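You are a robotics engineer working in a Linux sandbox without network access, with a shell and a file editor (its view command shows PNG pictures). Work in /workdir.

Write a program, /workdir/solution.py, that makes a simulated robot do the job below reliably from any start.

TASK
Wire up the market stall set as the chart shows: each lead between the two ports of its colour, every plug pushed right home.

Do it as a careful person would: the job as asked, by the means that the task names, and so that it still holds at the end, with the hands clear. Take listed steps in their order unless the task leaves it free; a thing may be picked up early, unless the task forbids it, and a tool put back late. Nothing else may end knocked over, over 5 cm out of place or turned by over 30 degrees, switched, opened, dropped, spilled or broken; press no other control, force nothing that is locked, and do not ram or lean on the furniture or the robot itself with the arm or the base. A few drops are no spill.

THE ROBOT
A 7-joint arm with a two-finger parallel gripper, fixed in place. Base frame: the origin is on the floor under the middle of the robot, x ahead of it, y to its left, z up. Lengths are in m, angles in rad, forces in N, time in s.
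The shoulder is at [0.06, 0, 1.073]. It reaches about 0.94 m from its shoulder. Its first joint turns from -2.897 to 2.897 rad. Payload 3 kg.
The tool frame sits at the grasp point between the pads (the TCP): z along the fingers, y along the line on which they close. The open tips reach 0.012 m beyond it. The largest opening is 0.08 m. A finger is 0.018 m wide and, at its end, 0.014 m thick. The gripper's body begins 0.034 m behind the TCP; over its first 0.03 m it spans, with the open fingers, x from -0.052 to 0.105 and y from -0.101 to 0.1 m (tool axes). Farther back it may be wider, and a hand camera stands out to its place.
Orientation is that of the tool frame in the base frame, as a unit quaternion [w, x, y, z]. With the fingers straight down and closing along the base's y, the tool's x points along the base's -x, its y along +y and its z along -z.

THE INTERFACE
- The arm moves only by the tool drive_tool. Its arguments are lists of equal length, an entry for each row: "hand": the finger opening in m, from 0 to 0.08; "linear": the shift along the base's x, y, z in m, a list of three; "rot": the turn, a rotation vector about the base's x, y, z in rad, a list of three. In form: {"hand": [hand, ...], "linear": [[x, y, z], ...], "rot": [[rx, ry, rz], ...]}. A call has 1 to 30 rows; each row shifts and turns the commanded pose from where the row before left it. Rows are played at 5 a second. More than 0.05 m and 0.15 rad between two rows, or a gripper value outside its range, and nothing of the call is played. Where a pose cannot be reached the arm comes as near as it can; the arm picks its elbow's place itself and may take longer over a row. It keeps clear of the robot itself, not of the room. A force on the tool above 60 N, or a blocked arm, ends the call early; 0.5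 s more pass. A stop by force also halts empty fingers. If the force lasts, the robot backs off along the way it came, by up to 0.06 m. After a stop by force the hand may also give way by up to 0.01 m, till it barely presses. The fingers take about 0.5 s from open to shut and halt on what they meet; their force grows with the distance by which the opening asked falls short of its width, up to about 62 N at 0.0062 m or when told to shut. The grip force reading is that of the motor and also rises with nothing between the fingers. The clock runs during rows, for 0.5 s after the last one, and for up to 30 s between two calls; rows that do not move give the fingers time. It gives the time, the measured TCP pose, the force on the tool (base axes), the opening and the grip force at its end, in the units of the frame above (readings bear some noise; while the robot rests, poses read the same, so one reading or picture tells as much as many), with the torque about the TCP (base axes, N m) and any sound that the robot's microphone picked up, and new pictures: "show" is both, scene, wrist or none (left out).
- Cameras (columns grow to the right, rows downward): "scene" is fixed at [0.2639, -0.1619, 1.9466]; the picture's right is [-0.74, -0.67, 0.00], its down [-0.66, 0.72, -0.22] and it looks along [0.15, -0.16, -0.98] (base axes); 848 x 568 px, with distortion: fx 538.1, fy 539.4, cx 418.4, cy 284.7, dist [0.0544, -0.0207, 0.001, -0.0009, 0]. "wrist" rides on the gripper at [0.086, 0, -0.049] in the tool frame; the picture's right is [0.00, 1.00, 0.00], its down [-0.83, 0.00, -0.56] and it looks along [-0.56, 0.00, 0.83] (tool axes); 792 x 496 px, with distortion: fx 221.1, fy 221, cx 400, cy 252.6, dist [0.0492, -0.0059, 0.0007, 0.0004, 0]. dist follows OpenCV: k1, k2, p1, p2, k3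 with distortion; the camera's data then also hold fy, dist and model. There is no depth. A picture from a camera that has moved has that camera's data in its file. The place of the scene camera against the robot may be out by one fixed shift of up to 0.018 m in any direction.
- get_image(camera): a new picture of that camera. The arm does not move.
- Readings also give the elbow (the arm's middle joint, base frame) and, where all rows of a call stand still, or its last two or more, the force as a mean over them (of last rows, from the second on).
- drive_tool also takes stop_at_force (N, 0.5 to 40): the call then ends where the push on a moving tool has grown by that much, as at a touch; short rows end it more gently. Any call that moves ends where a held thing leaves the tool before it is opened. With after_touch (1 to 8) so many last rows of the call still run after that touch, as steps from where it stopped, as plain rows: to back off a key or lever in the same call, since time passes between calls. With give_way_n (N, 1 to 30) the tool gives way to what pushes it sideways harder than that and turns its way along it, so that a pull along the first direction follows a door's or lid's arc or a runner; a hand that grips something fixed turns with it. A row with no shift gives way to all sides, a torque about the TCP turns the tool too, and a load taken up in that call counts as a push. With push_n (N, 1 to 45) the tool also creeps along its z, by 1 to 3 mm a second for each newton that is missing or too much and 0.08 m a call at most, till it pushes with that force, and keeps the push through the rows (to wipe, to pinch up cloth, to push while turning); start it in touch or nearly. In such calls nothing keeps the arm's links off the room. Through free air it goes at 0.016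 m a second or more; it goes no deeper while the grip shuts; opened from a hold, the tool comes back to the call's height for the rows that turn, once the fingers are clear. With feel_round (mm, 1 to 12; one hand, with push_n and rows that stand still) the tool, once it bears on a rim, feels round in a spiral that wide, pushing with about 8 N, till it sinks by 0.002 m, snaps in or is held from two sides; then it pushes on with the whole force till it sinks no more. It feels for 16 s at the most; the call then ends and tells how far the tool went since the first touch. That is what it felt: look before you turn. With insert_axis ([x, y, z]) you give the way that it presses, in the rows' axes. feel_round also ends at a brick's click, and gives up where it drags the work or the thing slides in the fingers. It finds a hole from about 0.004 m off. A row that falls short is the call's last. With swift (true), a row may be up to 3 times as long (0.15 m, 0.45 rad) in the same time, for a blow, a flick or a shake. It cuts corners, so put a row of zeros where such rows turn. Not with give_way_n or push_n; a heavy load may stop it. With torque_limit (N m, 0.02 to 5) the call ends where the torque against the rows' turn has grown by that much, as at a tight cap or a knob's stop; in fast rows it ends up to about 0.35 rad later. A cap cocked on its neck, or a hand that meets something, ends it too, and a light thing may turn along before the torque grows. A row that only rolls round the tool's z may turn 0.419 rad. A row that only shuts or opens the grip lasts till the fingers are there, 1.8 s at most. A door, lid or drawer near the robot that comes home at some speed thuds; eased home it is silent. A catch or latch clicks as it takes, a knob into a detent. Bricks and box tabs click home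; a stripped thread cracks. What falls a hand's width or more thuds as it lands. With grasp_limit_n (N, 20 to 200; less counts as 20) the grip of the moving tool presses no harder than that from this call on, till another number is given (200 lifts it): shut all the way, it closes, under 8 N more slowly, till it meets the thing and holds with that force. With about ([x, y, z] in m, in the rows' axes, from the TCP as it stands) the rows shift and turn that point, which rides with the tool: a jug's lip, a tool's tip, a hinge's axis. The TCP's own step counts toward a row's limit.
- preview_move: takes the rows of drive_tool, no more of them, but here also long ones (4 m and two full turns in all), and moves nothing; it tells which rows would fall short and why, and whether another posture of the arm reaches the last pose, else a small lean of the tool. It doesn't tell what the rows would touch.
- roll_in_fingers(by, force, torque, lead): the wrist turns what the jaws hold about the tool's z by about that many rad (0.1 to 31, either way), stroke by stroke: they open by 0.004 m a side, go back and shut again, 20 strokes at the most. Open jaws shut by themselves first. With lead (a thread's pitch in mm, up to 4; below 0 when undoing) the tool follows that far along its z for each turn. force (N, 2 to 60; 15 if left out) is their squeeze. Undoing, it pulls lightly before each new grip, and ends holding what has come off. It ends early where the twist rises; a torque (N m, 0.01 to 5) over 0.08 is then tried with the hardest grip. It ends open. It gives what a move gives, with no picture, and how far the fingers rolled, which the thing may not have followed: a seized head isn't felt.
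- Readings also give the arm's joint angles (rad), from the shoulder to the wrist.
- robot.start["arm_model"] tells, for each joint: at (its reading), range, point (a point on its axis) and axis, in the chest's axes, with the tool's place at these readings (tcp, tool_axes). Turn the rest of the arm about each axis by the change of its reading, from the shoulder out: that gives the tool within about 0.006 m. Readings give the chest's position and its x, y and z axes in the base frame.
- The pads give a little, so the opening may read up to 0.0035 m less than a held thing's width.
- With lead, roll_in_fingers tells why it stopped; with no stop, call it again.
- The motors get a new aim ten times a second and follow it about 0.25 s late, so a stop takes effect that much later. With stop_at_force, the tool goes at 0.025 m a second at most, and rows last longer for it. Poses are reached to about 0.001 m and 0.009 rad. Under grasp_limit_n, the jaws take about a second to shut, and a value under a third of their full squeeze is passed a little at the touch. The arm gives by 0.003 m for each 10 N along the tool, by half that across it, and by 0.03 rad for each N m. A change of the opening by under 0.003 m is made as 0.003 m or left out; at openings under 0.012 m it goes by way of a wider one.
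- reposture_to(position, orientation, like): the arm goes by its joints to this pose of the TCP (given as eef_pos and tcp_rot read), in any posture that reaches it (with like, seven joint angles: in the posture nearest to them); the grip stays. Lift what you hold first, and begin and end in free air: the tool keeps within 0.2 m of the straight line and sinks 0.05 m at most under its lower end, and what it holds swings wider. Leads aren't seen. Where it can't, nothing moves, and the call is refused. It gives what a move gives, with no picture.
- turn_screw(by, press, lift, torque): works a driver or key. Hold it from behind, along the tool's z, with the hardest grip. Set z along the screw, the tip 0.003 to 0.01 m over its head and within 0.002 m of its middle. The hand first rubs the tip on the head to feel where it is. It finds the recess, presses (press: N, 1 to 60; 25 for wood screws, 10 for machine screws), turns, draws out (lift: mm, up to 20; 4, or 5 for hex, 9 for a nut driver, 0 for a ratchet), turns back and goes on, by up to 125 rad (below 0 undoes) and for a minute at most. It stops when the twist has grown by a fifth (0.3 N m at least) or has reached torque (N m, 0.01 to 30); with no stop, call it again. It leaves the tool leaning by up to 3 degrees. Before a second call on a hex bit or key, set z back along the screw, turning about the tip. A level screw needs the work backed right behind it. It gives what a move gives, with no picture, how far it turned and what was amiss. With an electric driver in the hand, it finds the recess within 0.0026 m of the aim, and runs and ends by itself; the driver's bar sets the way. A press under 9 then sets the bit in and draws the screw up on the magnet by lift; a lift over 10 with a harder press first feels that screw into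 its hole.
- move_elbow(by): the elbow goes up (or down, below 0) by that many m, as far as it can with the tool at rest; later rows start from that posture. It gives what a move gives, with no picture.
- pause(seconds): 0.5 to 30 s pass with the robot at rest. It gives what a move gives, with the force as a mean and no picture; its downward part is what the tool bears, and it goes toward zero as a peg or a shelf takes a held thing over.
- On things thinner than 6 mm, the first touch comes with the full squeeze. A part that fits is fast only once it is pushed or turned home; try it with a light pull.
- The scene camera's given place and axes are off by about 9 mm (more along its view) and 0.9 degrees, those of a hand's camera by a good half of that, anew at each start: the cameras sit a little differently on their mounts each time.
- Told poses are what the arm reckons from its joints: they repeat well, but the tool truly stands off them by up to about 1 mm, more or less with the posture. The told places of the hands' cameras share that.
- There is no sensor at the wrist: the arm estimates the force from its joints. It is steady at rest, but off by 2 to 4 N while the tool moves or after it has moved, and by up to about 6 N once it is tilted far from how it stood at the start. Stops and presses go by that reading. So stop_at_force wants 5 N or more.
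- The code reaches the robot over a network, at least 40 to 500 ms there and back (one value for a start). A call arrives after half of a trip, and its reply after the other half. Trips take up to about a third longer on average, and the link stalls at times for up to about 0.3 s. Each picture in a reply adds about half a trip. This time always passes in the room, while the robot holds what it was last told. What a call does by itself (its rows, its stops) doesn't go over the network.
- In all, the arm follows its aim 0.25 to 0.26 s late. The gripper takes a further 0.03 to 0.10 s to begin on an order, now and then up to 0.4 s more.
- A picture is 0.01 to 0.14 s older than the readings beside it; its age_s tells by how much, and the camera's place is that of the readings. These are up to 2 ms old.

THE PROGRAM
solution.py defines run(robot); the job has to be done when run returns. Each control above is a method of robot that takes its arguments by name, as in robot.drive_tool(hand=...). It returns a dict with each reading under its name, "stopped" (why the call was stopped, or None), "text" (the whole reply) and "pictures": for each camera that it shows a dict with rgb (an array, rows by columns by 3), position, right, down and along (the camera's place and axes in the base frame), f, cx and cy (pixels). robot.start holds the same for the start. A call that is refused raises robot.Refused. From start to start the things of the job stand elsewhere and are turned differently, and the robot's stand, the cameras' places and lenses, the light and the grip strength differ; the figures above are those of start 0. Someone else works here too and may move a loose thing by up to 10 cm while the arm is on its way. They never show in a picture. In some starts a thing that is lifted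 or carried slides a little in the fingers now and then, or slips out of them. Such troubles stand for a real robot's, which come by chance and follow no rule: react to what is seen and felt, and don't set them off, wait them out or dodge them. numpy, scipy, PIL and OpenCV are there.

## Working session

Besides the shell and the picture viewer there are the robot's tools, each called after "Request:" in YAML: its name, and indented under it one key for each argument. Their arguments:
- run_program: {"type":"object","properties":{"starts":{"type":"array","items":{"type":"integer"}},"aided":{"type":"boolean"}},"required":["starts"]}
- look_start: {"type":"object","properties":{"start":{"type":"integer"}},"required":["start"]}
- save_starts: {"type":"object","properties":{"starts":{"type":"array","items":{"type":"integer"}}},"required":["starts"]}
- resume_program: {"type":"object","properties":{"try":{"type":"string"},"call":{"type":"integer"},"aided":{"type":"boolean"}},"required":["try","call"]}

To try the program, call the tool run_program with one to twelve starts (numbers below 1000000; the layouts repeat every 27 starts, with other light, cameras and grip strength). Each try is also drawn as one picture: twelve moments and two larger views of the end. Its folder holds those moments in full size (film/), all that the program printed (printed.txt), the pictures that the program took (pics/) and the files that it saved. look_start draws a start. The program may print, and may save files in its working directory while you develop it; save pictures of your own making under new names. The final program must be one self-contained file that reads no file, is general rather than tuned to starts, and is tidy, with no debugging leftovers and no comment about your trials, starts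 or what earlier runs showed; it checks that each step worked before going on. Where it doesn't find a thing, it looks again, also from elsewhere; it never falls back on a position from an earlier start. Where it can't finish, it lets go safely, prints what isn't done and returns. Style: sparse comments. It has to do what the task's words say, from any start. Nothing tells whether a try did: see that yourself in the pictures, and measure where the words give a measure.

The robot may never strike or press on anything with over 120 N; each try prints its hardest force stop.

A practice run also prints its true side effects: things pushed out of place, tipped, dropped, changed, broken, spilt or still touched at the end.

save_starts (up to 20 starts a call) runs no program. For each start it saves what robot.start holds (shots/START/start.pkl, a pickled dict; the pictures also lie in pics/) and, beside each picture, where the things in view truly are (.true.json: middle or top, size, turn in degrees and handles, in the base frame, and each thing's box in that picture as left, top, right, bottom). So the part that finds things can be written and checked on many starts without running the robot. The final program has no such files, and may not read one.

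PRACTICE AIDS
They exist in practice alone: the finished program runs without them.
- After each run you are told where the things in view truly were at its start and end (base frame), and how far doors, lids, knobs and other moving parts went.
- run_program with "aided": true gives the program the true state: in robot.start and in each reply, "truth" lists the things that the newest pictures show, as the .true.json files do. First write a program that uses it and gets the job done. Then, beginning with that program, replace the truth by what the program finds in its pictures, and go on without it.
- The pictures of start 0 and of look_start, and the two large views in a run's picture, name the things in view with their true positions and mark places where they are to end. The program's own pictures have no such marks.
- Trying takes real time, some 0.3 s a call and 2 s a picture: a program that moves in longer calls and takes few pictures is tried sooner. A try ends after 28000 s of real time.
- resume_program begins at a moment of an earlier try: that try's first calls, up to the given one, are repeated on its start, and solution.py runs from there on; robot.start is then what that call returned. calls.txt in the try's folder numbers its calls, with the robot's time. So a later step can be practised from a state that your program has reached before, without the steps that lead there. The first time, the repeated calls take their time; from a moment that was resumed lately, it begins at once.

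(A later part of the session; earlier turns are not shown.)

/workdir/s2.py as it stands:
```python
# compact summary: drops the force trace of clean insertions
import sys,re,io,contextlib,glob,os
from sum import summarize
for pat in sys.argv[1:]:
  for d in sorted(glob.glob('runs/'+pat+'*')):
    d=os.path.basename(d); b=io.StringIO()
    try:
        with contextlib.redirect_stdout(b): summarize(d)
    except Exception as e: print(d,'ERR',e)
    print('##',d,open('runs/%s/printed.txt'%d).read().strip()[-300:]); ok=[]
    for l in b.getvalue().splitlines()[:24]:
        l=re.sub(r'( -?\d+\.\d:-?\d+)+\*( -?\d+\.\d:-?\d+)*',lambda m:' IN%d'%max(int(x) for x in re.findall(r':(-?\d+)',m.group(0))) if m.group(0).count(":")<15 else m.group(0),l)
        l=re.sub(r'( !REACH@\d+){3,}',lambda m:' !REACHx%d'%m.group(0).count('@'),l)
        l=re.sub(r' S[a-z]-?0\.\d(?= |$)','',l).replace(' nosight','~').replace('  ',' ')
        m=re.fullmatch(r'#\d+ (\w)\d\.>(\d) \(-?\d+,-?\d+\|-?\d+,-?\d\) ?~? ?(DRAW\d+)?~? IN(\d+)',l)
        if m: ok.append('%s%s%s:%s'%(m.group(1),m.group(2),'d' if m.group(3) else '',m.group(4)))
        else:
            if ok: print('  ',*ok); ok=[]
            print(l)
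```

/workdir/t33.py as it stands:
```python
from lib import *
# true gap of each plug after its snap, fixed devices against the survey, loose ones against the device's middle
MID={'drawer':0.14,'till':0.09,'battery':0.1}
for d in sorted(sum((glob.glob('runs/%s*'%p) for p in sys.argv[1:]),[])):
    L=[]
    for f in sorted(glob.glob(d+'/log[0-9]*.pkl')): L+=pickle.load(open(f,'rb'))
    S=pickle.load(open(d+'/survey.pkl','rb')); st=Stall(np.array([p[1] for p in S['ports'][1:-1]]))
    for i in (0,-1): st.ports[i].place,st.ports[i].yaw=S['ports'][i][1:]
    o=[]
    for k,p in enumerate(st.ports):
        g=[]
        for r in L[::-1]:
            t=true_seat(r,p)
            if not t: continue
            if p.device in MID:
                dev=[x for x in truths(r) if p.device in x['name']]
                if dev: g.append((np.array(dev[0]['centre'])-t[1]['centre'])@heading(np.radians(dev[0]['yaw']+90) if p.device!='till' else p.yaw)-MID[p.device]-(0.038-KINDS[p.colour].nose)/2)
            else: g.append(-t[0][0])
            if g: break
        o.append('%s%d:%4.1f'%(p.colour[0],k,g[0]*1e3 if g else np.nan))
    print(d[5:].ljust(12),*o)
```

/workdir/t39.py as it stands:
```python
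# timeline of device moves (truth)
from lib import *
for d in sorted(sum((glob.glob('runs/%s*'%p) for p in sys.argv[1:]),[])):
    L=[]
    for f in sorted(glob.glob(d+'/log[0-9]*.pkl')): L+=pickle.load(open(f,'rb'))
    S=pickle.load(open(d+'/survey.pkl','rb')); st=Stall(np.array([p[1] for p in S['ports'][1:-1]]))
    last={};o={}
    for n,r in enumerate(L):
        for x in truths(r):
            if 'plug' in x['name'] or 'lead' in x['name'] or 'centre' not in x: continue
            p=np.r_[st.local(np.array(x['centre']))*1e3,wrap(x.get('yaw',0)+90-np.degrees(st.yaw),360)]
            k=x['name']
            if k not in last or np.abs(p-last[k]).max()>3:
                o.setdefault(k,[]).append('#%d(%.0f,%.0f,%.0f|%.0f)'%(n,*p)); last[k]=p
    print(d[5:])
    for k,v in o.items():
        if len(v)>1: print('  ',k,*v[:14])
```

Request:
run_program:
  starts: [3042,3043,3044,4050,4052,4057,4058,4061,4064,4072,4055,4054]
  aided: true

```text
start 3042: the program ran to its end; ended at 719 s after 256 calls; force stops 0; side effects: none; picture: runs/063_start3042/film.png
truly, at the start (base frame, m): orange lead middle [0.38, 0.59, 0.747]; orange plug middle [0.5, 0.631, 0.751], turned -91.0 degrees; orange plug middle [0.499, 0.545, 0.751], turned -91.0 degrees; blue lead middle [0.448, 0.517, 0.746]; blue plug middle [0.565, 0.564, 0.749], turned -88.0 degrees; blue plug middle [0.567, 0.478, 0.749], turned -88.0 degrees; green lead middle [0.422, 0.312, 0.746]; green plug middle [0.548, 0.326, 0.749], turned -104.0 degrees; green plug middle [0.527, 0.242, 0.749], turned -104.0 degrees; yellow lead middle [0.45, 0.055, 0.747]; yellow plug middle [0.561, 0.115, 0.751], turned -81.0 degrees; yellow plug middle [0.575, 0.03, 0.751], turned -81.0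 degrees; red lead middle [0.361, -0.018, 0.746]; red plug middle [0.48, 0.023, 0.75], turned -91.0 degrees; red plug middle [0.479, -0.063, 0.75], turned -91.0 degrees
truly, at the end (base frame, m): orange lead middle [0.517, 0.551, 0.764]; orange plug middle [0.625, 0.651, 0.784], turned -92.0 degrees; orange plug middle [0.623, 0.517, 0.784], turned -87.0 degrees; blue lead middle [0.513, 0.409, 0.763]; blue plug middle [0.624, 0.457, 0.784], turned -88.0 degrees; blue plug middle [0.629, 0.342, 0.783], turned -89.0 degrees; green lead middle [0.525, 0.185, 0.763]; green plug middle [0.632, 0.282, 0.784], turned -87.0 degrees; green plug middle [0.641, 0.102, 0.784], turned -88.0 degrees; yellow lead middle [0.534, 0.104, 0.762]; yellow plug middle [0.637, 0.222, 0.784], turned -87.0 degrees; yellow plug middle [0.648, -0.003, 0.784], turned -88.0 degrees; red lead middle [0.542, -0.138, 0.762]; red plug middle [0.648, -0.064, 0.783], turned -85.0 degrees; red plug middle [0.664, -0.177, 0.783], turned -80.0 degrees; battery pack middle [0.784, -0.197, 0.827], turned -80.0 degrees

start 3043: the program ran to its end; ended at 789 s after 271 calls; force stops 0; side effects: none; picture: runs/063_start3043/film.png
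truly, at the start (base frame, m): orange lead middle [0.387, 0.35, 0.749]; orange plug middle [0.513, 0.366, 0.757], turned -102.0 degrees; orange plug middle [0.495, 0.282, 0.757], turned -103.0 degrees; blue lead middle [0.463, 0.165, 0.752]; blue plug middle [0.59, 0.158, 0.754], turned -113.0 degrees; blue plug middle [0.553, 0.08, 0.754], turned -112.0 degrees; green lead middle [0.466, 0.179, 0.753]; green plug middle [0.582, 0.209, 0.754], turned -96.0 degrees; green plug middle [0.586, 0.125, 0.754], turned -100.0 degrees; yellow lead middle [0.37, -0.124, 0.752]; yellow plug middle [0.467, -0.042, 0.757], turned -70.0 degrees; yellow plug middle [0.497, -0.123, 0.757], turned -70.0 degrees; red lead middle [0.4, -0.319, 0.752]; red plug middle [0.517, -0.271, 0.755], turned -88.0 degrees; red plug middle [0.52, -0.357, 0.755], turned -88.0 degrees
truly, at the end (base frame, m): orange lead middle [0.62, 0.396, 0.768]; orange plug middle [0.749, 0.435, 0.789], turned -106.0 degrees; orange plug middle [0.716, 0.296, 0.789], turned -103.0 degrees; blue lead middle [0.572, 0.218, 0.769]; blue plug middle [0.7, 0.238, 0.789], turned -104.0 degrees; blue plug middle [0.666, 0.132, 0.789], turned -109.0 degrees; green lead middle [0.525, 0.009, 0.766]; green plug middle [0.646, 0.075, 0.788], turned -108.0 degrees; green plug middle [0.617, -0.107, 0.789], turned -104.0 degrees; yellow lead middle [0.507, -0.072, 0.767]; yellow plug middle [0.629, 0.017, 0.789], turned -108.0 degrees; yellow plug middle [0.594, -0.209, 0.789], turned -104.0 degrees; red lead middle [0.48, -0.307, 0.769]; red plug middle [0.578, -0.267, 0.789], turned -104.0 degrees; red plug middle [0.607, -0.385, 0.789], turned -111.0 degrees; battery pack middle [0.698, -0.465, 0.833], turned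 -112.0 degrees

start 3044: the program ran to its end; ended at 652 s after 254 calls; force stops 0; side effects: none; picture: runs/063_start3044/film.png
truly, at the start (base frame, m): orange lead middle [0.444, 0.516, 0.733]; orange plug middle [0.547, 0.59, 0.738], turned -74.0 degrees; orange plug middle [0.571, 0.508, 0.738], turned -74.0 degrees; blue lead middle [0.506, 0.356, 0.733]; blue plug middle [0.615, 0.419, 0.736], turned -80.0 degrees; blue plug middle [0.63, 0.335, 0.736], turned -80.0 degrees; green lead middle [0.475, 0.165, 0.733]; green plug middle [0.575, 0.242, 0.736], turned -73.0 degrees; green plug middle [0.601, 0.159, 0.736], turned -73.0 degrees; yellow lead middle [0.546, -0.018, 0.734]; yellow plug middle [0.673, 0.0, 0.738], turned -104.0 degrees; yellow plug middle [0.652, -0.084, 0.738], turned -101.0 degrees; red lead middle [0.471, 0.006, 0.733]; red plug middle [0.594, 0.042, 0.737], turned -96.0 degrees; red plug middle [0.586, -0.043, 0.737], turned -95.0 degrees
truly, at the end (base frame, m): orange lead middle [0.56, 0.525, 0.749]; orange plug middle [0.672, 0.603, 0.771], turned -85.0 degrees; orange plug middle [0.681, 0.468, 0.771], turned -86.0 degrees; blue lead middle [0.572, 0.345, 0.751]; blue plug middle [0.683, 0.408, 0.771], turned -86.0 degrees; blue plug middle [0.692, 0.294, 0.771], turned -86.0 degrees; green lead middle [0.59, 0.137, 0.751]; green plug middle [0.696, 0.234, 0.771], turned -86.0 degrees; green plug middle [0.708, 0.054, 0.771], turned -86.0 degrees; yellow lead middle [0.614, 0.025, 0.753]; yellow plug middle [0.702, 0.174, 0.771], turned -85.0 degrees; yellow plug middle [0.717, -0.051, 0.771], turned -86.0 degrees; red lead middle [0.616, -0.148, 0.751]; red plug middle [0.719, -0.111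, 0.771], turned -86.0 degrees; red plug middle [0.735, -0.214, 0.771], turned -80.0 degrees; battery pack middle [0.855, -0.233, 0.815], turned -80.0 degrees

start 4050: the program ran to its end; ended at 748 s after 249 calls; force stops 0; side effects: none; picture: runs/063_start4050/film.png
truly, at the start (base frame, m): orange lead middle [0.667, 0.025, 0.748]; orange plug middle [0.783, -0.006, 0.751], turned -123.0 degrees; orange plug middle [0.747, -0.082, 0.752], turned -129.0 degrees; blue lead middle [0.637, -0.022, 0.746]; blue plug middle [0.708, -0.128, 0.749], turned -168.0 degrees; blue plug middle [0.623, -0.145, 0.749], turned -162.0 degrees; green lead middle [0.433, -0.211, 0.746]; green plug middle [0.559, -0.202, 0.749], turned -106.0 degrees; green plug middle [0.536, -0.285, 0.749], turned -106.0 degrees; yellow lead middle [0.277, -0.36, 0.746]; yellow plug middle [0.404, -0.348, 0.751], turned -104.0 degrees; yellow plug middle [0.382, -0.432, 0.751], turned -104.0 degrees; red lead middle [0.189, -0.217, 0.744]; red plug middle [0.307, -0.262, 0.75], turned -131.0 degrees; red plug middle [0.251, -0.327, 0.75], turned -130.0 degrees; stall till middle [0.665, -0.372, 0.873], turned -139.0 degrees
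truly, at the end (base frame, m): orange lead middle [0.731, -0.01, 0.762]; orange plug middle [0.859, -0.04, 0.784], turned -127.0 degrees; orange plug middle [0.775, -0.139, 0.784], turned -139.0 degrees; blue lead middle [0.611, -0.126, 0.764]; blue plug middle [0.728, -0.177, 0.784], turned -139.0 degrees; blue plug middle [0.641, -0.253, 0.784], turned -139.0 degrees; green lead middle [0.454, -0.268, 0.763]; green plug middle [0.596, -0.292, 0.784], turned -139.0 degrees; green plug middle [0.46, -0.41, 0.784], turned -139.0 degrees; yellow lead middle [0.397, -0.328, 0.758]; yellow plug middle [0.552, -0.333, 0.783], turned -138.0 degrees; yellow plug middle [0.382, -0.481, 0.784], turned -140.0 degrees; red lead middle [0.234, -0.508, 0.763]; red plug middle [0.336, -0.519, 0.784], turned -139.0 degrees; red plug middle [0.308, -0.639, 0.784], turned -144.0 degrees; battery pack middle [0.343, -0.755, 0.827], turned -144.0 degrees

start 4052: the program ran to its end; ended at 816 s after 275 calls; force stops 0; side effects: none; picture: runs/063_start4052/film.png
truly, at the start (base frame, m): orange lead middle [0.576, 0.464, 0.749]; orange plug middle [0.703, 0.462, 0.754], turned -111.0 degrees; orange plug middle [0.673, 0.381, 0.754], turned -111.0 degrees; blue lead middle [0.534, 0.227, 0.749]; blue plug middle [0.634, 0.304, 0.751], turned -72.0 degrees; blue plug middle [0.66, 0.222, 0.751], turned -72.0 degrees; green lead middle [0.557, 0.046, 0.749]; green plug middle [0.669, 0.105, 0.751], turned -82.0 degrees; green plug middle [0.68, 0.02, 0.751], turned -82.0 degrees; yellow lead middle [0.572, -0.078, 0.749]; yellow plug middle [0.695, -0.046, 0.754], turned -95.0 degrees; yellow plug middle [0.687, -0.132, 0.754], turned -95.0 degrees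; red lead middle [0.507, -0.255, 0.749]; red plug middle [0.605, -0.175, 0.752], turned -71.0 degrees; red plug middle [0.633, -0.257, 0.752], turned -71.0 degrees
truly, at the end (base frame, m): orange lead middle [0.649, 0.4, 0.765]; orange plug middle [0.752, 0.471, 0.786], turned -91.0 degrees; orange plug middle [0.778, 0.332, 0.786], turned -96.0 degrees; blue lead middle [0.648, 0.225, 0.767]; blue plug middle [0.77, 0.272, 0.787], turned -96.0 degrees; blue plug middle [0.757, 0.158, 0.786], turned -96.0 degrees; green lead middle [0.63, 0.021, 0.765]; green plug middle [0.751, 0.098, 0.786], turned -95.0 degrees; green plug middle [0.732, -0.081, 0.786], turned -96.0 degrees; yellow lead middle [0.633, -0.041, 0.768]; yellow plug middle [0.746, 0.038, 0.786], turned -95.0 degrees; yellow plug middle [0.722, -0.185, 0.786], turned -99.0 degrees; red lead middle [0.628, -0.302, 0.766]; red plug middle [0.715, -0.245, 0.786], turned -96.0 degrees; red plug middle [0.767, -0.344, 0.786], turned -101.0 degrees; battery pack middle [0.871, -0.405, 0.83], turned -101.0 degrees

start 4057: the program ran to its end; ended at 990 s after 337 calls; force stops 0; side effects: none; picture: runs/063_start4057/film.png
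truly, at the start (base frame, m): orange lead middle [0.672, 0.229, 0.734]; orange plug middle [0.805, 0.24, 0.738], turned -105.0 degrees; orange plug middle [0.771, 0.158, 0.738], turned -101.0 degrees; blue lead middle [0.638, 0.146, 0.735]; blue plug middle [0.756, 0.099, 0.735], turned -132.0 degrees; blue plug middle [0.697, 0.037, 0.736], turned -132.0 degrees; green lead middle [0.595, 0.078, 0.733]; green plug middle [0.678, -0.017, 0.735], turned -159.0 degrees; green plug middle [0.598, -0.048, 0.735], turned -159.0 degrees; yellow lead middle [0.421, -0.127, 0.733]; yellow plug middle [0.539, -0.173, 0.738], turned -131.0 degrees; yellow plug middle [0.484, -0.239, 0.738], turned -134.0 degrees; red lead middle [0.402, -0.15, 0.734]; red plug middle [0.513, -0.206, 0.736], turned -134.0 degrees; red plug middle [0.453, -0.268, 0.736], turned -137.0 degrees
truly, at the end (base frame, m): orange lead middle [0.788, 0.172, 0.749]; orange plug middle [0.911, 0.179, 0.77], turned -119.0 degrees; orange plug middle [0.874, 0.06, 0.77], turned -125.0 degrees; blue lead middle [0.719, 0.036, 0.75]; blue plug middle [0.839, 0.012, 0.77], turned -125.0 degrees; blue plug middle [0.773, -0.083, 0.77], turned -125.0 degrees; green lead middle [0.595, -0.143, 0.75]; green plug middle [0.739, -0.132, 0.77], turned -125.0 degrees; green plug middle [0.635, -0.279, 0.77], turned -125.0 degrees; yellow lead middle [0.552, -0.212, 0.748]; yellow plug middle [0.706, -0.182, 0.77], turned -125.0 degrees; yellow plug middle [0.577, -0.366, 0.77], turned -125.0 degrees; red lead middle [0.443, -0.416, 0.75]; red plug middle [0.541, -0.415, 0.771], turned -125.0 degrees; red plug middle [0.546, -0.52, 0.77], turned -133.0 degrees; battery pack middle [0.601, -0.628, 0.814],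 turned -134.0 degrees

start 4058: the program ran to its end; ended at 943 s after 328 calls; force stops 0; side effects: none; picture: runs/063_start4058/film.png
truly, at the start (base frame, m): orange lead middle [0.405, 0.346, 0.738]; orange plug middle [0.514, 0.412, 0.744], turned -79.0 degrees; orange plug middle [0.532, 0.328, 0.744], turned -79.0 degrees; blue lead middle [0.507, 0.326, 0.742]; blue plug middle [0.636, 0.36, 0.741], turned -112.0 degrees; blue plug middle [0.603, 0.28, 0.741], turned -112.0 degrees; green lead middle [0.445, 0.108, 0.739]; green plug middle [0.555, 0.169, 0.741], turned -81.0 degrees; green plug middle [0.569, 0.084, 0.741], turned -81.0 degrees; yellow lead middle [0.419, -0.043, 0.739]; yellow plug middle [0.523, 0.032, 0.744], turned -71.0 degrees; yellow plug middle [0.544, -0.048, 0.744], turned -73.0 degrees; red lead middle [0.46, -0.163, 0.739]; red plug middle [0.585, -0.181, 0.742], turned -120.0 degrees; red plug middle [0.543, -0.258, 0.742], turned -118.0 degrees
truly, at the end (base frame, m): orange lead middle [0.618, 0.476, 0.754]; orange plug middle [0.742, 0.526, 0.776], turned -102.0 degrees; orange plug middle [0.723, 0.387, 0.776], turned -96.0 degrees; blue lead middle [0.6, 0.247, 0.759]; blue plug middle [0.715, 0.328, 0.776], turned -96.0 degrees; blue plug middle [0.703, 0.214, 0.776], turned -96.0 degrees; green lead middle [0.577, 0.076, 0.755]; green plug middle [0.697, 0.154, 0.776], turned -96.0 degrees; green plug middle [0.679, -0.025, 0.776], turned -96.0 degrees; yellow lead middle [0.573, -0.007, 0.755]; yellow plug middle [0.693, 0.094, 0.776], turned -96.0 degrees; yellow plug middle [0.67, -0.13, 0.776], turned -97.0 degrees; red lead middle [0.577, -0.247, 0.755]; red plug middle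 [0.662, -0.19, 0.776], turned -96.0 degrees; red plug middle [0.719, -0.299, 0.776], turned -98.0 degrees; battery pack middle [0.827, -0.356, 0.82], turned -98.0 degrees

start 4061: the program ran to its end; ended at 736 s after 277 calls; force stops 0; side effects: none; picture: runs/063_start4061/film.png
truly, at the start (base frame, m): orange lead middle [0.665, -0.062, 0.739]; orange plug middle [0.73, -0.171, 0.744], turned -169.0 degrees; orange plug middle [0.645, -0.187, 0.744], turned -169.0 degrees; blue lead middle [0.61, -0.193, 0.739]; blue plug middle [0.706, -0.274, 0.741], turned -151.0 degrees; blue plug middle [0.631, -0.317, 0.741], turned -150.0 degrees; green lead middle [0.335, -0.399, 0.739]; green plug middle [0.463, -0.411, 0.741], turned -116.0 degrees; green plug middle [0.419, -0.489, 0.741], turned -113.0 degrees; yellow lead middle [0.265, -0.46, 0.74]; yellow plug middle [0.348, -0.562, 0.744], turned -155.0 degrees; yellow plug middle [0.267, -0.581, 0.744], turned -159.0 degrees; red lead middle [0.165, -0.507, 0.74]; red plug middle [0.226, -0.614, 0.742], turned -172.0 degrees; red plug middle [0.142, -0.634, 0.742], turned -172.0 degrees
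truly, at the end (base frame, m): orange lead middle [0.74, -0.181, 0.754]; orange plug middle [0.865, -0.241, 0.776], turned -139.0 degrees; orange plug middle [0.748, -0.312, 0.776], turned -144.0 degrees; blue lead middle [0.586, -0.283, 0.756]; blue plug middle [0.698, -0.345, 0.776], turned -144.0 degrees; blue plug middle [0.605, -0.412, 0.776], turned -144.0 degrees; green lead middle [0.433, -0.417, 0.757]; green plug middle [0.556, -0.447, 0.776], turned -144.0 degrees; green plug middle [0.409, -0.552, 0.776], turned -146.0 degrees; yellow lead middle [0.347, -0.475, 0.755]; yellow plug middle [0.507, -0.484, 0.776], turned -142.0 degrees; yellow plug middle [0.325, -0.614, 0.776], turned -145.0 degrees; red lead middle [0.212, -0.58, 0.758]; red plug middle [0.275, -0.648, 0.776], turned -145.0 degrees; red plug middle [0.191, -0.723, 0.776], turned -144.0 degrees; stall till middle [0.617, -0.532, 0.865], turned -144.0 degrees

start 4064: the program ran to its end; ended at 694 s after 265 calls; force stops 0; side effects: none; picture: runs/063_start4064/film.png
truly, at the start (base frame, m): orange lead middle [0.101, 0.742, 0.748]; orange plug middle [0.187, 0.836, 0.752], turned -62.0 degrees; orange plug middle [0.227, 0.76, 0.752], turned -62.0 degrees; blue lead middle [0.291, 0.537, 0.747]; blue plug middle [0.308, 0.659, 0.75], turned -23.0 degrees; blue plug middle [0.387, 0.624, 0.75], turned -23.0 degrees; green lead middle [0.281, 0.398, 0.747]; green plug middle [0.347, 0.505, 0.75], turned -52.0 degrees; green plug middle [0.4, 0.437, 0.75], turned -52.0 degrees; yellow lead middle [0.4, 0.335, 0.748]; yellow plug middle [0.493, 0.422, 0.752], turned -67.0 degrees; yellow plug middle [0.527, 0.343, 0.752], turned -67.0 degrees; red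 lead middle [0.493, 0.145, 0.748]; red plug middle [0.594, 0.221, 0.751], turned -73.0 degrees; red plug middle [0.619, 0.138, 0.751], turned -73.0 degrees; stall till middle [0.56, 0.606, 0.874], turned -56.0 degrees
truly, at the end (base frame, m): orange lead middle [0.204, 0.708, 0.764]; orange plug middle [0.243, 0.824, 0.785], turned -56.0 degrees; orange plug middle [0.343, 0.744, 0.785], turned -56.0 degrees; blue lead middle [0.307, 0.586, 0.765]; blue plug middle [0.375, 0.693, 0.785], turned -57.0 degrees; blue plug middle [0.439, 0.597, 0.785], turned -56.0 degrees; green lead middle [0.431, 0.409, 0.765]; green plug middle [0.473, 0.548, 0.785], turned -56.0 degrees; green plug middle [0.573, 0.398, 0.785], turned -56.0 degrees; yellow lead middle [0.48, 0.345, 0.763]; yellow plug middle [0.508, 0.499, 0.785], turned -56.0 degrees; yellow plug middle [0.633, 0.312, 0.785], turned -56.0 degrees; red lead middle [0.611, 0.154, 0.764]; red plug middle [0.666, 0.261, 0.785], turned -56.0 degrees; red plug middle [0.735, 0.193, 0.785], turned -46.0 degrees; battery pack middle [0.845, 0.243, 0.829], turned -46.0 degrees

start 4072: the program ran to its end; ended at 720 s after 269 calls; force stops 0; side effects: none; picture: runs/063_start4072/film.png
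truly, at the start (base frame, m): orange lead middle [0.14, 0.522, 0.737]; orange plug middle [0.166, 0.647, 0.742], turned -32.0 degrees; orange plug middle [0.239, 0.602, 0.742], turned -32.0 degrees; blue lead middle [0.208, 0.381, 0.737]; blue plug middle [0.279, 0.485, 0.74], turned -54.0 degrees; blue plug middle [0.329, 0.415, 0.74], turned -54.0 degrees; green lead middle [0.491, 0.221, 0.737]; green plug middle [0.457, 0.342, 0.74], turned -4.0 degrees; green plug middle [0.542, 0.335, 0.74], turned -4.0 degrees; yellow lead middle [0.496, 0.128, 0.738]; yellow plug middle [0.487, 0.255, 0.742], turned -16.0 degrees; yellow plug middle [0.57, 0.231, 0.742], turned -16.0 degrees; red lead middle [0.591, 0.046, 0.737]; red plug middle [0.618, 0.169, 0.741], turned -32.0 degrees; red plug middle [0.69, 0.122, 0.741], turned -32.0 degrees
truly, at the end (base frame, m): orange lead middle [0.188, 0.566, 0.753]; orange plug middle [0.226, 0.703, 0.775], turned -35.0 degrees; orange plug middle [0.304, 0.606, 0.775], turned -40.0 degrees; blue lead middle [0.317, 0.442, 0.754]; blue plug middle [0.348, 0.566, 0.775], turned -40.0 degrees; blue plug middle [0.438, 0.491, 0.774], turned -40.0 degrees; green lead middle [0.483, 0.306, 0.754]; green plug middle [0.484, 0.453, 0.775], turned -40.0 degrees; green plug middle [0.619, 0.336, 0.775], turned -40.0 degrees; yellow lead middle [0.543, 0.26, 0.755]; yellow plug middle [0.531, 0.415, 0.775], turned -39.0 degrees; yellow plug middle [0.7, 0.269, 0.775], turned -41.0 degrees; red lead middle [0.738, 0.122, 0.753]; red plug middle [0.745, 0.229, 0.774], turned -40.0 degrees; red plug middle [0.862, 0.2, 0.775], turned -57.0 degrees; battery pack middle [0.979, 0.229, 0.819], turned -57.0 degrees

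start 4055: the program ran to its end; ended at 845 s after 277 calls; force stops 0; side effects: none; picture: runs/063_start4055/film.png
truly, at the start (base frame, m): orange lead middle [0.481, 0.335, 0.736]; orange plug middle [0.608, 0.338, 0.741], turned -109.0 degrees; orange plug middle [0.58, 0.256, 0.741], turned -109.0 degrees; blue lead middle [0.485, 0.127, 0.736]; blue plug middle [0.601, 0.175, 0.738], turned -87.0 degrees; blue plug middle [0.605, 0.089, 0.738], turned -87.0 degrees; green lead middle [0.555, 0.121, 0.74]; green plug middle [0.668, 0.17, 0.739], turned -87.0 degrees; green plug middle [0.672, 0.084, 0.738], turned -87.0 degrees; yellow lead middle [0.456, 0.007, 0.737]; yellow plug middle [0.585, -0.031, 0.741], turned -126.0 degrees; yellow plug middle [0.516, -0.104, 0.742], turned -129.0 degrees; red lead middle [0.491, -0.116, 0.736]; red plug middle [0.611, -0.079, 0.739], turned -98.0 degrees; red plug middle [0.608, -0.166, 0.739], turned -92.0 degrees
truly, at the end (base frame, m): orange lead middle [0.664, 0.412, 0.752]; orange plug middle [0.79, 0.458, 0.773], turned -99.0 degrees; orange plug middle [0.769, 0.325, 0.774], turned -99.0 degrees; blue lead middle [0.634, 0.227, 0.754]; blue plug middle [0.758, 0.266, 0.773], turned -99.0 degrees; blue plug middle [0.737, 0.147, 0.774], turned -98.0 degrees; green lead middle [0.607, 0.016, 0.756]; green plug middle [0.728, 0.087, 0.774], turned -97.0 degrees; green plug middle [0.703, -0.085, 0.773], turned -99.0 degrees; yellow lead middle [0.608, -0.102, 0.757]; yellow plug middle [0.722, 0.027, 0.773], turned -97.0 degrees; yellow plug middle [0.688, -0.189, 0.773], turned -98.0 degrees; red lead middle [0.596, -0.276, 0.752]; red plug middle [0.677, -0.248, 0.773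], turned -99.0 degrees; red plug middle [0.729, -0.356, 0.773], turned -103.0 degrees; battery pack middle [0.831, -0.422, 0.817], turned -104.0 degrees

start 4054: the program ran to its end; ended at 792 s after 275 calls; force stops 0; side effects: none; picture: runs/063_start4054/film.png
truly, at the start (base frame, m): orange lead middle [0.536, 0.57, 0.746]; orange plug middle [0.651, 0.515, 0.751], turned -135.0 degrees; orange plug middle [0.589, 0.455, 0.751], turned -136.0 degrees; blue lead middle [0.551, 0.403, 0.75]; blue plug middle [0.664, 0.442, 0.749], turned -87.0 degrees; blue plug middle [0.669, 0.356, 0.749], turned -87.0 degrees; green lead middle [0.453, 0.237, 0.746]; green plug middle [0.579, 0.232, 0.749], turned -112.0 degrees; green plug middle [0.547, 0.152, 0.749], turned -112.0 degrees; yellow lead middle [0.479, 0.001, 0.746]; yellow plug middle [0.6, 0.038, 0.751], turned -93.0 degrees; yellow plug middle [0.596, -0.048, 0.751], turned -93.0 degrees; red lead middle [0.381, -0.04, 0.747]; red plug middle [0.496, -0.092, 0.75], turned -135.0 degrees; red plug middle [0.435, -0.154, 0.75], turned -135.0 degrees
truly, at the end (base frame, m): orange lead middle [0.62, 0.471, 0.762]; orange plug middle [0.757, 0.519, 0.784], turned -89.0 degrees; orange plug middle [0.712, 0.386, 0.784], turned -97.0 degrees; blue lead middle [0.585, 0.29, 0.766]; blue plug middle [0.703, 0.327, 0.783], turned -97.0 degrees; blue plug middle [0.69, 0.212, 0.783], turned -97.0 degrees; green lead middle [0.562, 0.075, 0.763]; green plug middle [0.683, 0.153, 0.783], turned -97.0 degrees; green plug middle [0.662, -0.026, 0.783], turned -97.0 degrees; yellow lead middle [0.558, -0.006, 0.762]; yellow plug middle [0.678, 0.093, 0.784], turned -97.0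 degrees; yellow plug middle [0.652, -0.131, 0.784], turned -97.0 degrees; red lead middle [0.522, -0.237, 0.763]; red plug middle [0.644, -0.19, 0.784], turned -97.0 degrees; red plug middle [0.632, -0.29, 0.783], turned -86.0 degrees; stall till middle [0.788, 0.14, 0.873], turned -97.0 degrees
```

```bash
cd /workdir && cat > s3.sh <<'E'
python s2.py $1 | sed -E 's/( -?[0-9.]+:-?[0-9]+\*?){4,}( -?[0-9.]+:-?[0-9]+\*?)/ ..\2/g' | grep -E "^##|FAIL|END|PROD|push|slide|S[a-z][0-9]|EASE|SNAG|force|^#[0-9]+ [a-z][2-9]" | cut -c1-220; python t33.py $1; python t39.py $1 | grep -B1 "^   " | grep -v "^--" | cut -c1-220
E
sh s3.sh 063
```

```text
## 063_start3042 
#237 i0 Sr1.4 Sr1.3 END oobbgygyrr 718.5 246
## 063_start3043 
#253 i0 END oobbgygyrr 788.6 260
## 063_start3044 
#237 i0 END oobbgygyrr 652.3 244
## 063_start4050 
#233 i0 END oobbgygyrr 747.9 240
## 063_start4052 
#172 o0.>1 (-125,354|-8,2) .. 9.4:-5 So3.3 IN22
#258 i0 Sy1.0 END oobbgygyrr 816.3 265
## 063_start4054 
#152 o0.>0 (-88,435|-40,-2) ~ .. 9.1:-3 So3.9 IN13
#259 i0 END oobbgygyrr 791.4 266
## 063_start4055 
#259 i0 END oobbgygyrr 844.9 266
## 063_start4057 
#67 o0.>1 push d 6 0.0 -50 2 14
#305 i0 handle 0.7345263957977295 0.0 [ 0.186795 handle 0.7262747883796692 -10.0000000000 END oobbgygyrr 990.0 322
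## 063_start4058 
#302 i0 !REACH@302 !REACH@303 UNW END oobbgygyrr 943.2 312
## 063_start4061 
#260 i0 END oobbgygyrr 735.9 267
## 063_start4064 
#188 o0.>1 (-102,394|-6,2) .. 8.9:-3 So3.3 IN25
#249 i0 END oobbgygyrr 693.4 256
## 063_start4072 
#249 i0 !REACH@249 !REACH@250 UNW END oobbgygyrr 719.8 259
063_start3042 o0: 0.2 o1: 1.1 b2: 0.6 b3: 0.9 g4: 0.6 y5: 0.4 g6: 0.1 y7:-0.1 r8: 0.6 r9: 0.7
063_start3043 o0:-0.2 o1: 0.2 b2: 0.2 b3: 0.0 g4: 0.8 y5: 0.4 g6:-0.3 y7: 0.3 r8: 0.7 r9: 0.3
063_start3044 o0:-0.4 o1: 0.3 b2: 0.6 b3: 0.7 g4: 0.7 y5: 0.7 g6:-0.6 y7:-0.4 r8:-0.0 r9: 0.9
063_start4050 o0:-0.4 o1: 0.1 b2: 0.1 b3: 1.0 g4: 1.1 y5: 1.1 g6: 0.1 y7:-0.4 r8:-0.6 r9: 0.4
063_start4052 o0:-0.8 o1:-0.1 b2:-0.4 b3: 0.4 g4: 0.1 y5: 0.7 g6:-0.0 y7: 1.0 r8: 0.1 r9:-0.3
063_start4054 o0:-0.8 o1:-0.8 b2:-0.3 b3: 1.4 g4: 1.3 y5: 1.1 g6: 0.1 y7: 0.5 r8: 0.5 r9: 0.6
063_start4055 o0: 0.1 o1:-0.7 b2:-0.9 b3:-0.2 g4: 0.4 y5: 0.1 g6:-1.4 y7:-0.2 r8:-0.3 r9: 0.9
063_start4057 o0: 0.5 o1: 0.1 b2:-0.7 b3: 0.7 g4: 0.4 y5: 0.6 g6:-0.1 y7:-0.3 r8:-0.8 r9: 0.6
063_start4058 o0: 0.4 o1:-0.3 b2:-0.5 b3: 1.3 g4: 1.1 y5: 0.8 g6:-0.8 y7:-0.7 r8:-0.1 r9: 0.9
063_start4061 o0: 0.1 o1: 0.2 b2: 0.4 b3: 0.0 g4: 0.1 y5: 0.6 g6:-0.0 y7: 0.4 r8: 0.2 r9:-0.2
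063_start4064 o0: 0.5 o1:-0.3 b2:-0.5 b3: 0.9 g4: 0.1 y5: 0.4 g6:-0.1 y7: 0.4 r8: 0.0 r9:-0.1
063_start4072 o0: 0.3 o1: 0.9 b2: 0.7 b3: 0.7 g4:-0.2 y5: 0.4 g6: 0.5 y7: 1.2 r8: 0.5 r9:-0.1
063_start3043
   battery pack #4(141,-423,84|-14) #21(144,-427,84|-11) #23(148,-429,84|-8)
063_start4050
   battery pack #5(153,-410,83|-11) #21(162,-413,83|-7) #22(166,-414,83|-5)
063_start4052
   battery pack #4(142,-398,84|-15) #18(146,-402,84|-12) #19(151,-405,84|-9) #20(155,-407,84|-6) #21(158,-407,84|-5)
063_start4055
   battery pack #4(138,-406,84|-18) #18(145,-409,84|-14) #19(150,-412,84|-11) #20(156,-412,84|-9) #27(160,-413,84|-6) #28(163,-414,84|-5)
063_start4057
   stall cash drawer #3(92,486,48|4) #70(95,487,48|5) #71(98,488,48|5)
   battery pack #4(166,-371,84|-32) #26(154,-404,89|-6) #28(158,-401,84|-4) #36(158,-405,84|-1) #315(158,-405,84|-9)
063_start4058
   battery pack #5(159,-383,84|-22) #24(161,-412,85|-2) #140(165,-412,84|-2)
063_start4072
   battery pack #5(125,-436,84|-24) #18(130,-441,84|-19) #19(135,-443,84|-17)
```

```bash
cd /workdir && rm -rf src_063 && cp -r src src_063 && sh build.sh clean && grep -n "DBG\|dbg\|LOG\|STATE\|truth\|open(\|pickle" solution.py; cat lint.py | head -30; cat src/20_ports.py src/25_calib.py src/30_leads.py | grep -v '#DBG'; sed -n '108,200p' src/50_survey.py | grep -v '#DBG'
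```

```text
2007 solution.py
import ast,builtins,re,sys
s=open('solution.py').read(); t=ast.parse(s)
defs={n.name for n in ast.walk(t) if isinstance(n,(ast.FunctionDef,ast.ClassDef))}|{n.id for n in ast.walk(t) if isinstance(n,ast.Name) and isinstance(n.ctx,ast.Store)}|{a.arg for n in ast.walk(t) if isinstance(n,ast.arguments) for a in n.args+n.kwonlyargs+[x for x in (n.vararg,n.kwarg) if x]}|{(a.asname or a.name) for n in ast.walk(t) if isinstance(n,(ast.Import,ast.ImportFrom)) for a in n.names}|{n.name for n in ast.walk(t) if isinstance(n,ast.ExceptHandler)}
used={n.id for n in ast.walk(t) if isinstance(n,ast.Name) and isinstance(n.ctx,ast.Load)}; attrs={n.attr for n in ast.walk(t) if isinstance(n,ast.Attribute) and isinstance(n.ctx,ast.Load)}
print('undefined',used-defs-set(dir(builtins))); print('unused',defs-used-attrs-{'run','__init__','_',None})
print('unread attrs',{n.attr for n in ast.walk(t) if isinstance(n,ast.Attribute) and isinstance(n.ctx,ast.Store)}-attrs)
import symtable
G={x.get_name() for x in symtable.symtable(s,'s','exec').get_symbols() if x.is_assigned() or x.is_imported()}|set(dir(builtins))
def walk(tb):
    for x in tb.get_symbols():
        if x.is_global() and x.get_name() not in G: print('global?',tb.get_name(),x.get_name())
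        if tb.get_type()=='function' and x.is_local() and not x.is_referenced() and x.get_name() not in('_','self','.0') and not any(x.get_name() in [y.get_name() for y in c.get_symbols()] for c in tb.get_children()): print('unused local',tb.get_name(),x.get_name())
    for c in tb.get_children(): walk(c)
walk(symtable.symtable(s,'s','exec'))
print('long lines',sum(len(l)>125 and '#DBG' not in l for l in s.splitlines()))
# ---------------------------------------------------------------- ports

PATCH = np.array([0.0, 0.030, 0.026])
SQUARE = np.array([[0, 1, 1], [0, -1, 1], [0, -1, -1], [0, 1, -1]]) / 2.0
PORT_HUES = [(-60, 78), (78, 180), (180, 280)]


def edge_offsets(image, uv, normal, reach):
    """How far out along the normals an image falls from 1 to 0, and its values either side."""
    steps = np.arange(-reach, reach + 0.01, 0.25)
    profile = sample(image, uv[:, None] + steps[:, None] * normal[:, None])
    inner, outer = profile[:, :3].mean(1), profile[:, -3:].mean(1)
    share = (profile - outer[:, None]) / np.maximum(inner - outer, 0.2)[:, None]
    return np.clip((share - 0.2) / 0.6, 0, 1).sum(1) * 0.25 - reach - 0.125, inner, outer


def sharpen_quad(view, quad):
    middle = quad.mean(0)
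    ring = np.r_[quad, (quad + np.roll(quad, 1, 0)) / 2] - middle
    colour, ground = (np.median(sample(view.rgb, middle + out * ring), 0) for out in (0.7, 1.35))
    image = contrast(view.rgb, colour, ground + 40)
    for _ in range(3):
        lines = []
        sides = np.linalg.norm(quad - np.roll(quad, -1, 0), axis=1)
        if sides.min() < 5:
            return None
        for a, b, length in zip(quad, np.roll(quad, -1, 0), sides):
            normal = np.array([b[1] - a[1], a[0] - b[0]]) / length
            depth = normal @ (a - quad.mean(0))
            normal *= np.sign(depth)
            uv = a + np.linspace(0.18, 0.82, max(6, int(length * 0.7)))[:, None] * (b - a)
            reach = np.clip(np.round(abs(depth) * 1.6) / 4, 2, 4)
            n = view.to_plane(uv + edge_offsets(image, uv, normal[None], reach)[0][:, None] * normal)
            across = np.linalg.svd(n - n.mean(0), full_matrices=False)[2][1]
            if np.std(n @ across) * view.focal[0] > 0.35:
                return None
            lines.append([*across, -across @ n.mean(0)])
        corners = np.cross(np.roll(lines, 1, 0), lines)
        if np.abs(corners[:, 2]).min() < 0.2:
            return None
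        quad = view.to_pixels(corners[:, :2] / corners[:, 2:])
    return quad


def patch_corners(pose):
    return pose[:3] + (PATCH * SQUARE) @ frame(pose[3]).T


def measure_patch(view, quad):
    rays = view.rays(quad)
    rays /= np.linalg.norm(rays, axis=1, keepdims=True)
    yaw = bearing(rays.mean(0))
    local = rays @ frame(yaw)
    by_side = np.argsort(local[:, 1] / local[:, 0])
    right, left = (sorted(pair, key=lambda i: local[i, 2]) for pair in (by_side[:2], by_side[2:]))
    quad = quad[[left[1], right[1], right[0], left[0]]]
    guess = view.place + rays.mean(0) * PATCH[1] * 1.2 / np.linalg.norm(rays[0] - rays[2])
    fit = least_squares(lambda x: (view.project(patch_corners(x)) - quad).ravel(), [*guess, yaw],
                        x_scale=[0.01, 0.01, 0.01, 0.3], max_nfev=30)
    size = np.sqrt(cv2.contourArea(np.float32(quad)))
    if np.abs(fit.fun).max() > 0.5 + 0.02 * size:
        return None
    up, side = np.mgrid[-0.009:0.00901:0.0005, -0.011:0.01101:0.0005]
    uv = view.project(fit.x[:3] + np.stack([0 * up, side, up], -1) @ frame(fit.x[3]).T)
    hsv = sample(view.hsv, uv)
    rim = (np.abs(up) > 0.0075) | (np.abs(side) > 0.0095)
    chroma = hsv[..., 1] * hsv[..., 2]
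    dark = np.clip(1 - chroma / np.median(chroma[rim]), 0, 1)
    if dark[np.hypot(up, side) < 0.0015].mean() < 0.25:
        return None
    return {"hue": np.median(hsv[..., 0][rim]), "hole": dark[~rim].sum() * 0.25, "quad": quad, "size": size,
            "pose": fit.x, "view": view}


def find_patches(view):
    """Upright coloured patches with a dark hole in the middle."""
    found = []
    for hues in PORT_HUES:
        for contour in cv2.findContours(view.mask(hues, 0.38, 6), cv2.RETR_EXTERNAL, cv2.CHAIN_APPROX_SIMPLE)[0]:
            hull = cv2.convexHull(contour)
            area = cv2.contourArea(hull)
            if not 70 < area < 12000 or cv2.contourArea(contour) < 0.75 * area or len(hull) < 4:
                continue
            quad = cv2.approxPolyN(hull.astype(np.float32), 4).reshape(-1, 2).astype(float)
            quad = sharpen_quad(view, quad) if len(quad) == 4 and view.shows(quad, 5).all() else None
            found.append(None if quad is None else measure_patch(view, quad))
    return [patch for patch in found if patch]


def group_patches(patches, level):
    """Sightings of one port together; what is far above the table is no port."""
    groups = []
    for patch in sorted(patches, key=lambda p: np.linalg.norm(p["pose"][:3] - p["view"].place)):
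        place = patch["pose"][:3]
        if abs(place[2] - level - PORT_HEIGHT) > 0.05 or np.linalg.norm(place - patch["view"].place) > 0.48:
            continue
        gaps = [np.linalg.norm(group[0]["pose"][:3] - place) for group in groups]
        if min(gaps, default=1) < 0.028:
            groups[int(np.argmin(gaps))].append(patch)
        elif min(gaps, default=1) > 0.042:
            groups.append([patch])
    return groups


# the middles of the pads in the tool frame when the hand is wide open
PADS = np.array([[0.0003, 0.045, 0.0017], [0.0003, -0.045, 0.0017]])


def find_pads(views, near):
    """The pixels of the open fingers' black pads, which are all that stays dark from view to view."""
    grey = np.max([cv2.cvtColor(view.rgb, cv2.COLOR_RGB2GRAY) for view in views], 0)
    around = lattice(range(-45, 46), range(-45, 46))
    dark, pale = np.percentile(sample(grey, near[:, None] + around), [8, 55])
    _, _, stats, middles = cv2.connectedComponentsWithStats(
        cv2.morphologyEx(np.uint8(grey < 0.62 * dark + 0.38 * pale), cv2.MORPH_OPEN, disc(2)))
    middles = middles[(stats[:, 4] > 1000) & (stats[:, 4] < 5000)]
    gaps = np.linalg.norm(middles[None] - near[:, None], axis=2)
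    return middles[gaps.argmin(1)] if gaps.min(1, initial=99).max() < 60 else None


def adjust(groups, lens, mount=None):
    """Port poses from all their sightings. Given the camera's shift for each turn on its mount, that is found too."""
    patches = [patch for group in groups for patch in group]
    owner = np.repeat(np.arange(len(groups)), [len(group) for group in groups])
    places = np.array([p["view"].told_place for p in patches])
    axes = np.array([p["view"].told_axes for p in patches])
    quads = np.array([p["quad"] for p in patches])
    outward = np.sign(quads - quads.mean(1, keepdims=True))

    def misfit(x):
        error = x[:6] if mount else lens.error
        ports = x[6:].reshape(-1, 5)
        corners = np.array([patch_corners(port) for port in ports])[owner]
        c = (np.einsum("nkj,nji->nki", corners - places[:, None], axes) - error[:3]) @ turn(error[3:])
        off = patches[0]["view"].to_pixels(c[..., :2] / c[..., 2:]) + outward * ports[owner, 4, None, None] - quads
        shift = off.mean(1, keepdims=True)
        astray = np.tile(x[:3] - mount(x[3:6]), 25) * 200 if mount else []
        return np.r_[shift.ravel(), 0.7 * (off - shift).ravel(), 10 * x[:6], 0.3 * ports[:, 4], astray]

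    guess = np.r_[lens.error, np.ravel([[*group[0]["pose"], 0] for group in groups])]
    x = least_squares(misfit, guess, loss="soft_l1", f_scale=0.3, x_scale="jac", max_nfev=40).x
    if mount:
        lens.error = np.r_[mount(x[3:6]), x[3:6]]
    return x[6:].reshape(-1, 5)[:, :4]


def calibrate(arm, views, groups):
    """Finds how the camera sits on its mount: its turn by the ports, its shift by the fingers."""
    view = views[-1]
    pads = arm.place + PADS @ arm.axes.T
    seen = find_pads(views, view.project(pads))
    if seen is None or not groups:
        return False
    pads = (pads - view.told_place) @ view.told_axes
    seen = np.column_stack([view.to_plane(seen), [1, 1]])

    def mount(twist):
        rays = seen @ turn(twist).T
        rays /= rays[:, 2:]
        return pads.mean(0) - rays.mean(0) * np.ptp(pads[:, 0]) / np.ptp(rays[:, 0])

    adjust(groups, arm.lens, mount)
    return True


def unlikeness(group, colour):
    """Print and light shift a port's hue a good deal, so the size of its hole counts as well."""
    near = group[:3]
    hue, hole = np.median([p["hue"] for p in near]), np.median([p["hole"] for p in near])
    return ((hue - KINDS[colour].hue) / 14) ** 2 + ((hole - KINDS[colour].hole) / 16) ** 2


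def row_frame(points):
    """Middle and heading of a row of points; the heading points across it, away from the robot."""
    middle = points.mean(0)
    across = np.linalg.svd((points - middle)[:, :2], full_matrices=False)[2][1]
    return middle, bearing(across * np.sign(across @ middle[:2]))


# ---------------------------------------------------------------- leads

def lead_pixels(view):
    """Coloured pixels with bare table round them."""
    s, v = view.hsv[..., 1], view.hsv[..., 2]
    bare = cv2.blur(((s < 0.2) & (v > 0.3)).astype(np.float32), (25, 25)) > 0.55
    return {colour: view.mask(kind.hues, fringe=0) & bare for colour, kind in KINDS.items()}


def locate_leads(first, second):
    """The level on which two views of the leads agree, and the leads' points on it."""
    seen, again = lead_pixels(first), lead_pixels(second)
    best = (None, np.zeros((0, 3)))
    for z in np.arange(first.place[2] - 0.65, first.place[2] - 0.15, 0.004):
        points = []
        for colour in KINDS:
            p = first.on_level(np.argwhere(seen[colour])[::2, ::-1], z)
            agree = sample(again[colour].astype(np.float32), second.project(p)) > 0.5
            points.append(p[agree & (np.linalg.norm(p[:, :2], axis=1) < 1.0)])
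        points = np.concatenate(points)
        if len(points) > len(best[1]):
            best = (z, points)
    return best[0], np.unique(np.round(best[1] / 0.01), axis=0) * 0.01


    for azimuth in (None, 0.0, 0.7, -0.7):
        if azimuth is not None:
            out = azimuth
            first = arm.look(np.r_[(arm.shoulder + 0.38 * heading(out))[:2], height], tool_axes(out, 0.0))
        aside = heading(out - np.copysign(np.pi / 2, out))
        second = arm.look(arm.aim + 0.12 * aside, tool_axes(0.5 * out, -0.1), hand=0.08)
        level, points = locate_leads(first, second)
        if len(points) >= 80:
            return (level, *row_frame(points))
    raise Stuck("the leads were not found")


def match_chart(groups, poses, yaw):
    """The stall, if the sightings hold the ports between the drawer and the battery in the chart's order."""
    local = poses[:, :3] @ frame(yaw)
    order = [i for i in np.argsort(-local[:, 1]) if abs(local[i, 2] - np.median(local[:, 2])) < 0.005]
    best, least = None, 60
    for chosen in map(list, itertools.combinations(order, 2 * len(KINDS) - 2)):
        stall = Stall(poses[chosen, :3])
        cost = sum(unlikeness(groups[i], port.colour) for i, port in zip(chosen, stall.ports[1:]))
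        if cost < least and stall.is_plausible():
            best, least = stall, cost
    return best


def survey(arm):
    """The stall with its fixed ports, and all the sightings of ports."""
    level, middle, yaw = find_row(arm)
    middle[2] = level
    arm.lens.white = grey_of(arm.look(middle + frame(yaw) @ [0.08, 0, 0.22], tool_axes(yaw, 0.15)).rgb)
    patches, views = find_patches(arm.view), []

    def look(place, towards, tilt):
        axes = tool_axes(towards, arm.easy_tilt(place, tilt))
        place = arm.within_reach(place, axes)
        if not arm.go(place, axes, look=True):
            arm.go(np.r_[arm.aim[:2], level + SAFE_HEIGHT] - 0.05 * heading(yaw))
            arm.unwind(np.r_[place[:2], level + SAFE_HEIGHT] - 0.05 * heading(yaw))
            arm.go(place, axes, look=True)
        views.append(arm.picture())
        patches.extend(find_patches(views[-1]))

    def sighted():
        return np.array([group[0]["pose"] for group in group_patches(patches, level)]).reshape(-1, 4)

    for sides, height in (((0.27, -0.25), 0.17), ((0.4, 0.13, -0.13, -0.36), 0.2)):
        for side in sides:
            poses = sighted()
            if len(poses) >= 3:
                yaw += np.median(wrap(poses[:, 3] - yaw))
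                middle += heading(yaw) * (np.median((poses[:, :3] - middle) @ heading(yaw)) - 0.25)
            look(middle + frame(yaw) @ [0.08, side, height], yaw, 0.4)
        poses = sighted()
        if len(poses) < 4:
            continue
        # Close views with the hand turned various ways tell the camera's error from the ports' places.
        yaw += np.median(wrap(poses[:, 3] - yaw))
        local = poses[:, :3] @ frame(yaw)
        local = local[np.abs(local[:, 0] - np.median(local[:, 0])) < 0.12]
        stations = np.linspace(local[:, 1].min() + 0.02, local[:, 1].max() - 0.02, 10)
        swings = [(0.45, 0.25, 0.09), (-0.45, 0.65, 0.055), (0.45, 0.65, 0.055), (-0.45, 0.25, 0.09)]
        for i, side in enumerate(stations):
            swing, tilt, rise = (0.0, 0.5, 0.05) if i in (0, len(stations) - 1) else swings[i % 4]
            front = local[np.abs(local[:, 1] - side) < 0.2, 0].min(initial=np.median(local[:, 0]))
            target = frame(yaw) @ [front, side, np.median(local[:, 2]) + rise]
            look(target - (0.1 if swing else 0.08) * heading(yaw + swing), yaw + swing, tilt)
        arm.lens.white = np.median([grey_of(view.rgb[:len(view.rgb) // 2]) for view in views], 0)
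        groups = [group for group in group_patches(patches, level) if len(group) > 1]
        stall = match_chart(groups, adjust(groups, arm.lens), yaw) if calibrate(arm, views, groups) else None
        if stall:
            return stall, patches
    raise Stuck("the ports were not found")


def find_handle(view, stall, near):
    """The battery's port as told by the orange bar of its handle, or None."""
    ahead, left = np.mgrid[-0.16:0.16:0.001, -0.16:0.16:0.001]
    points = np.r_[near[:2], stall.level + PORT_HEIGHT + HANDLE[2]] + np.stack([ahead, left, 0 * left], -1) @ stall.axes.T
    mask = sample(view.leads["orange"] + view.leads["red"], view.project(points))
    guesses = []
    for yaw in np.radians(np.arange(-60, 61, 2)):
        bar = np.zeros((131, 131), np.float32)
        fill_hull(bar, (CORNERS * [20, 112, 0] @ frame(yaw).T)[:, 1::-1] + 65, 1)
        _, score, _, cell = cv2.minMaxLoc(cv2.filter2D(mask, -1, (2 * bar - cv2.dilate(bar, disc(7))) / bar.sum()))
        guesses.append((score, stall.yaw + yaw, cell))
    score, yaw, cell = max(guesses)
    return stall.ports[-1].moved(points[cell[::-1]] - frame(yaw) @ HANDLE, yaw) if score > 0.45 else None
```

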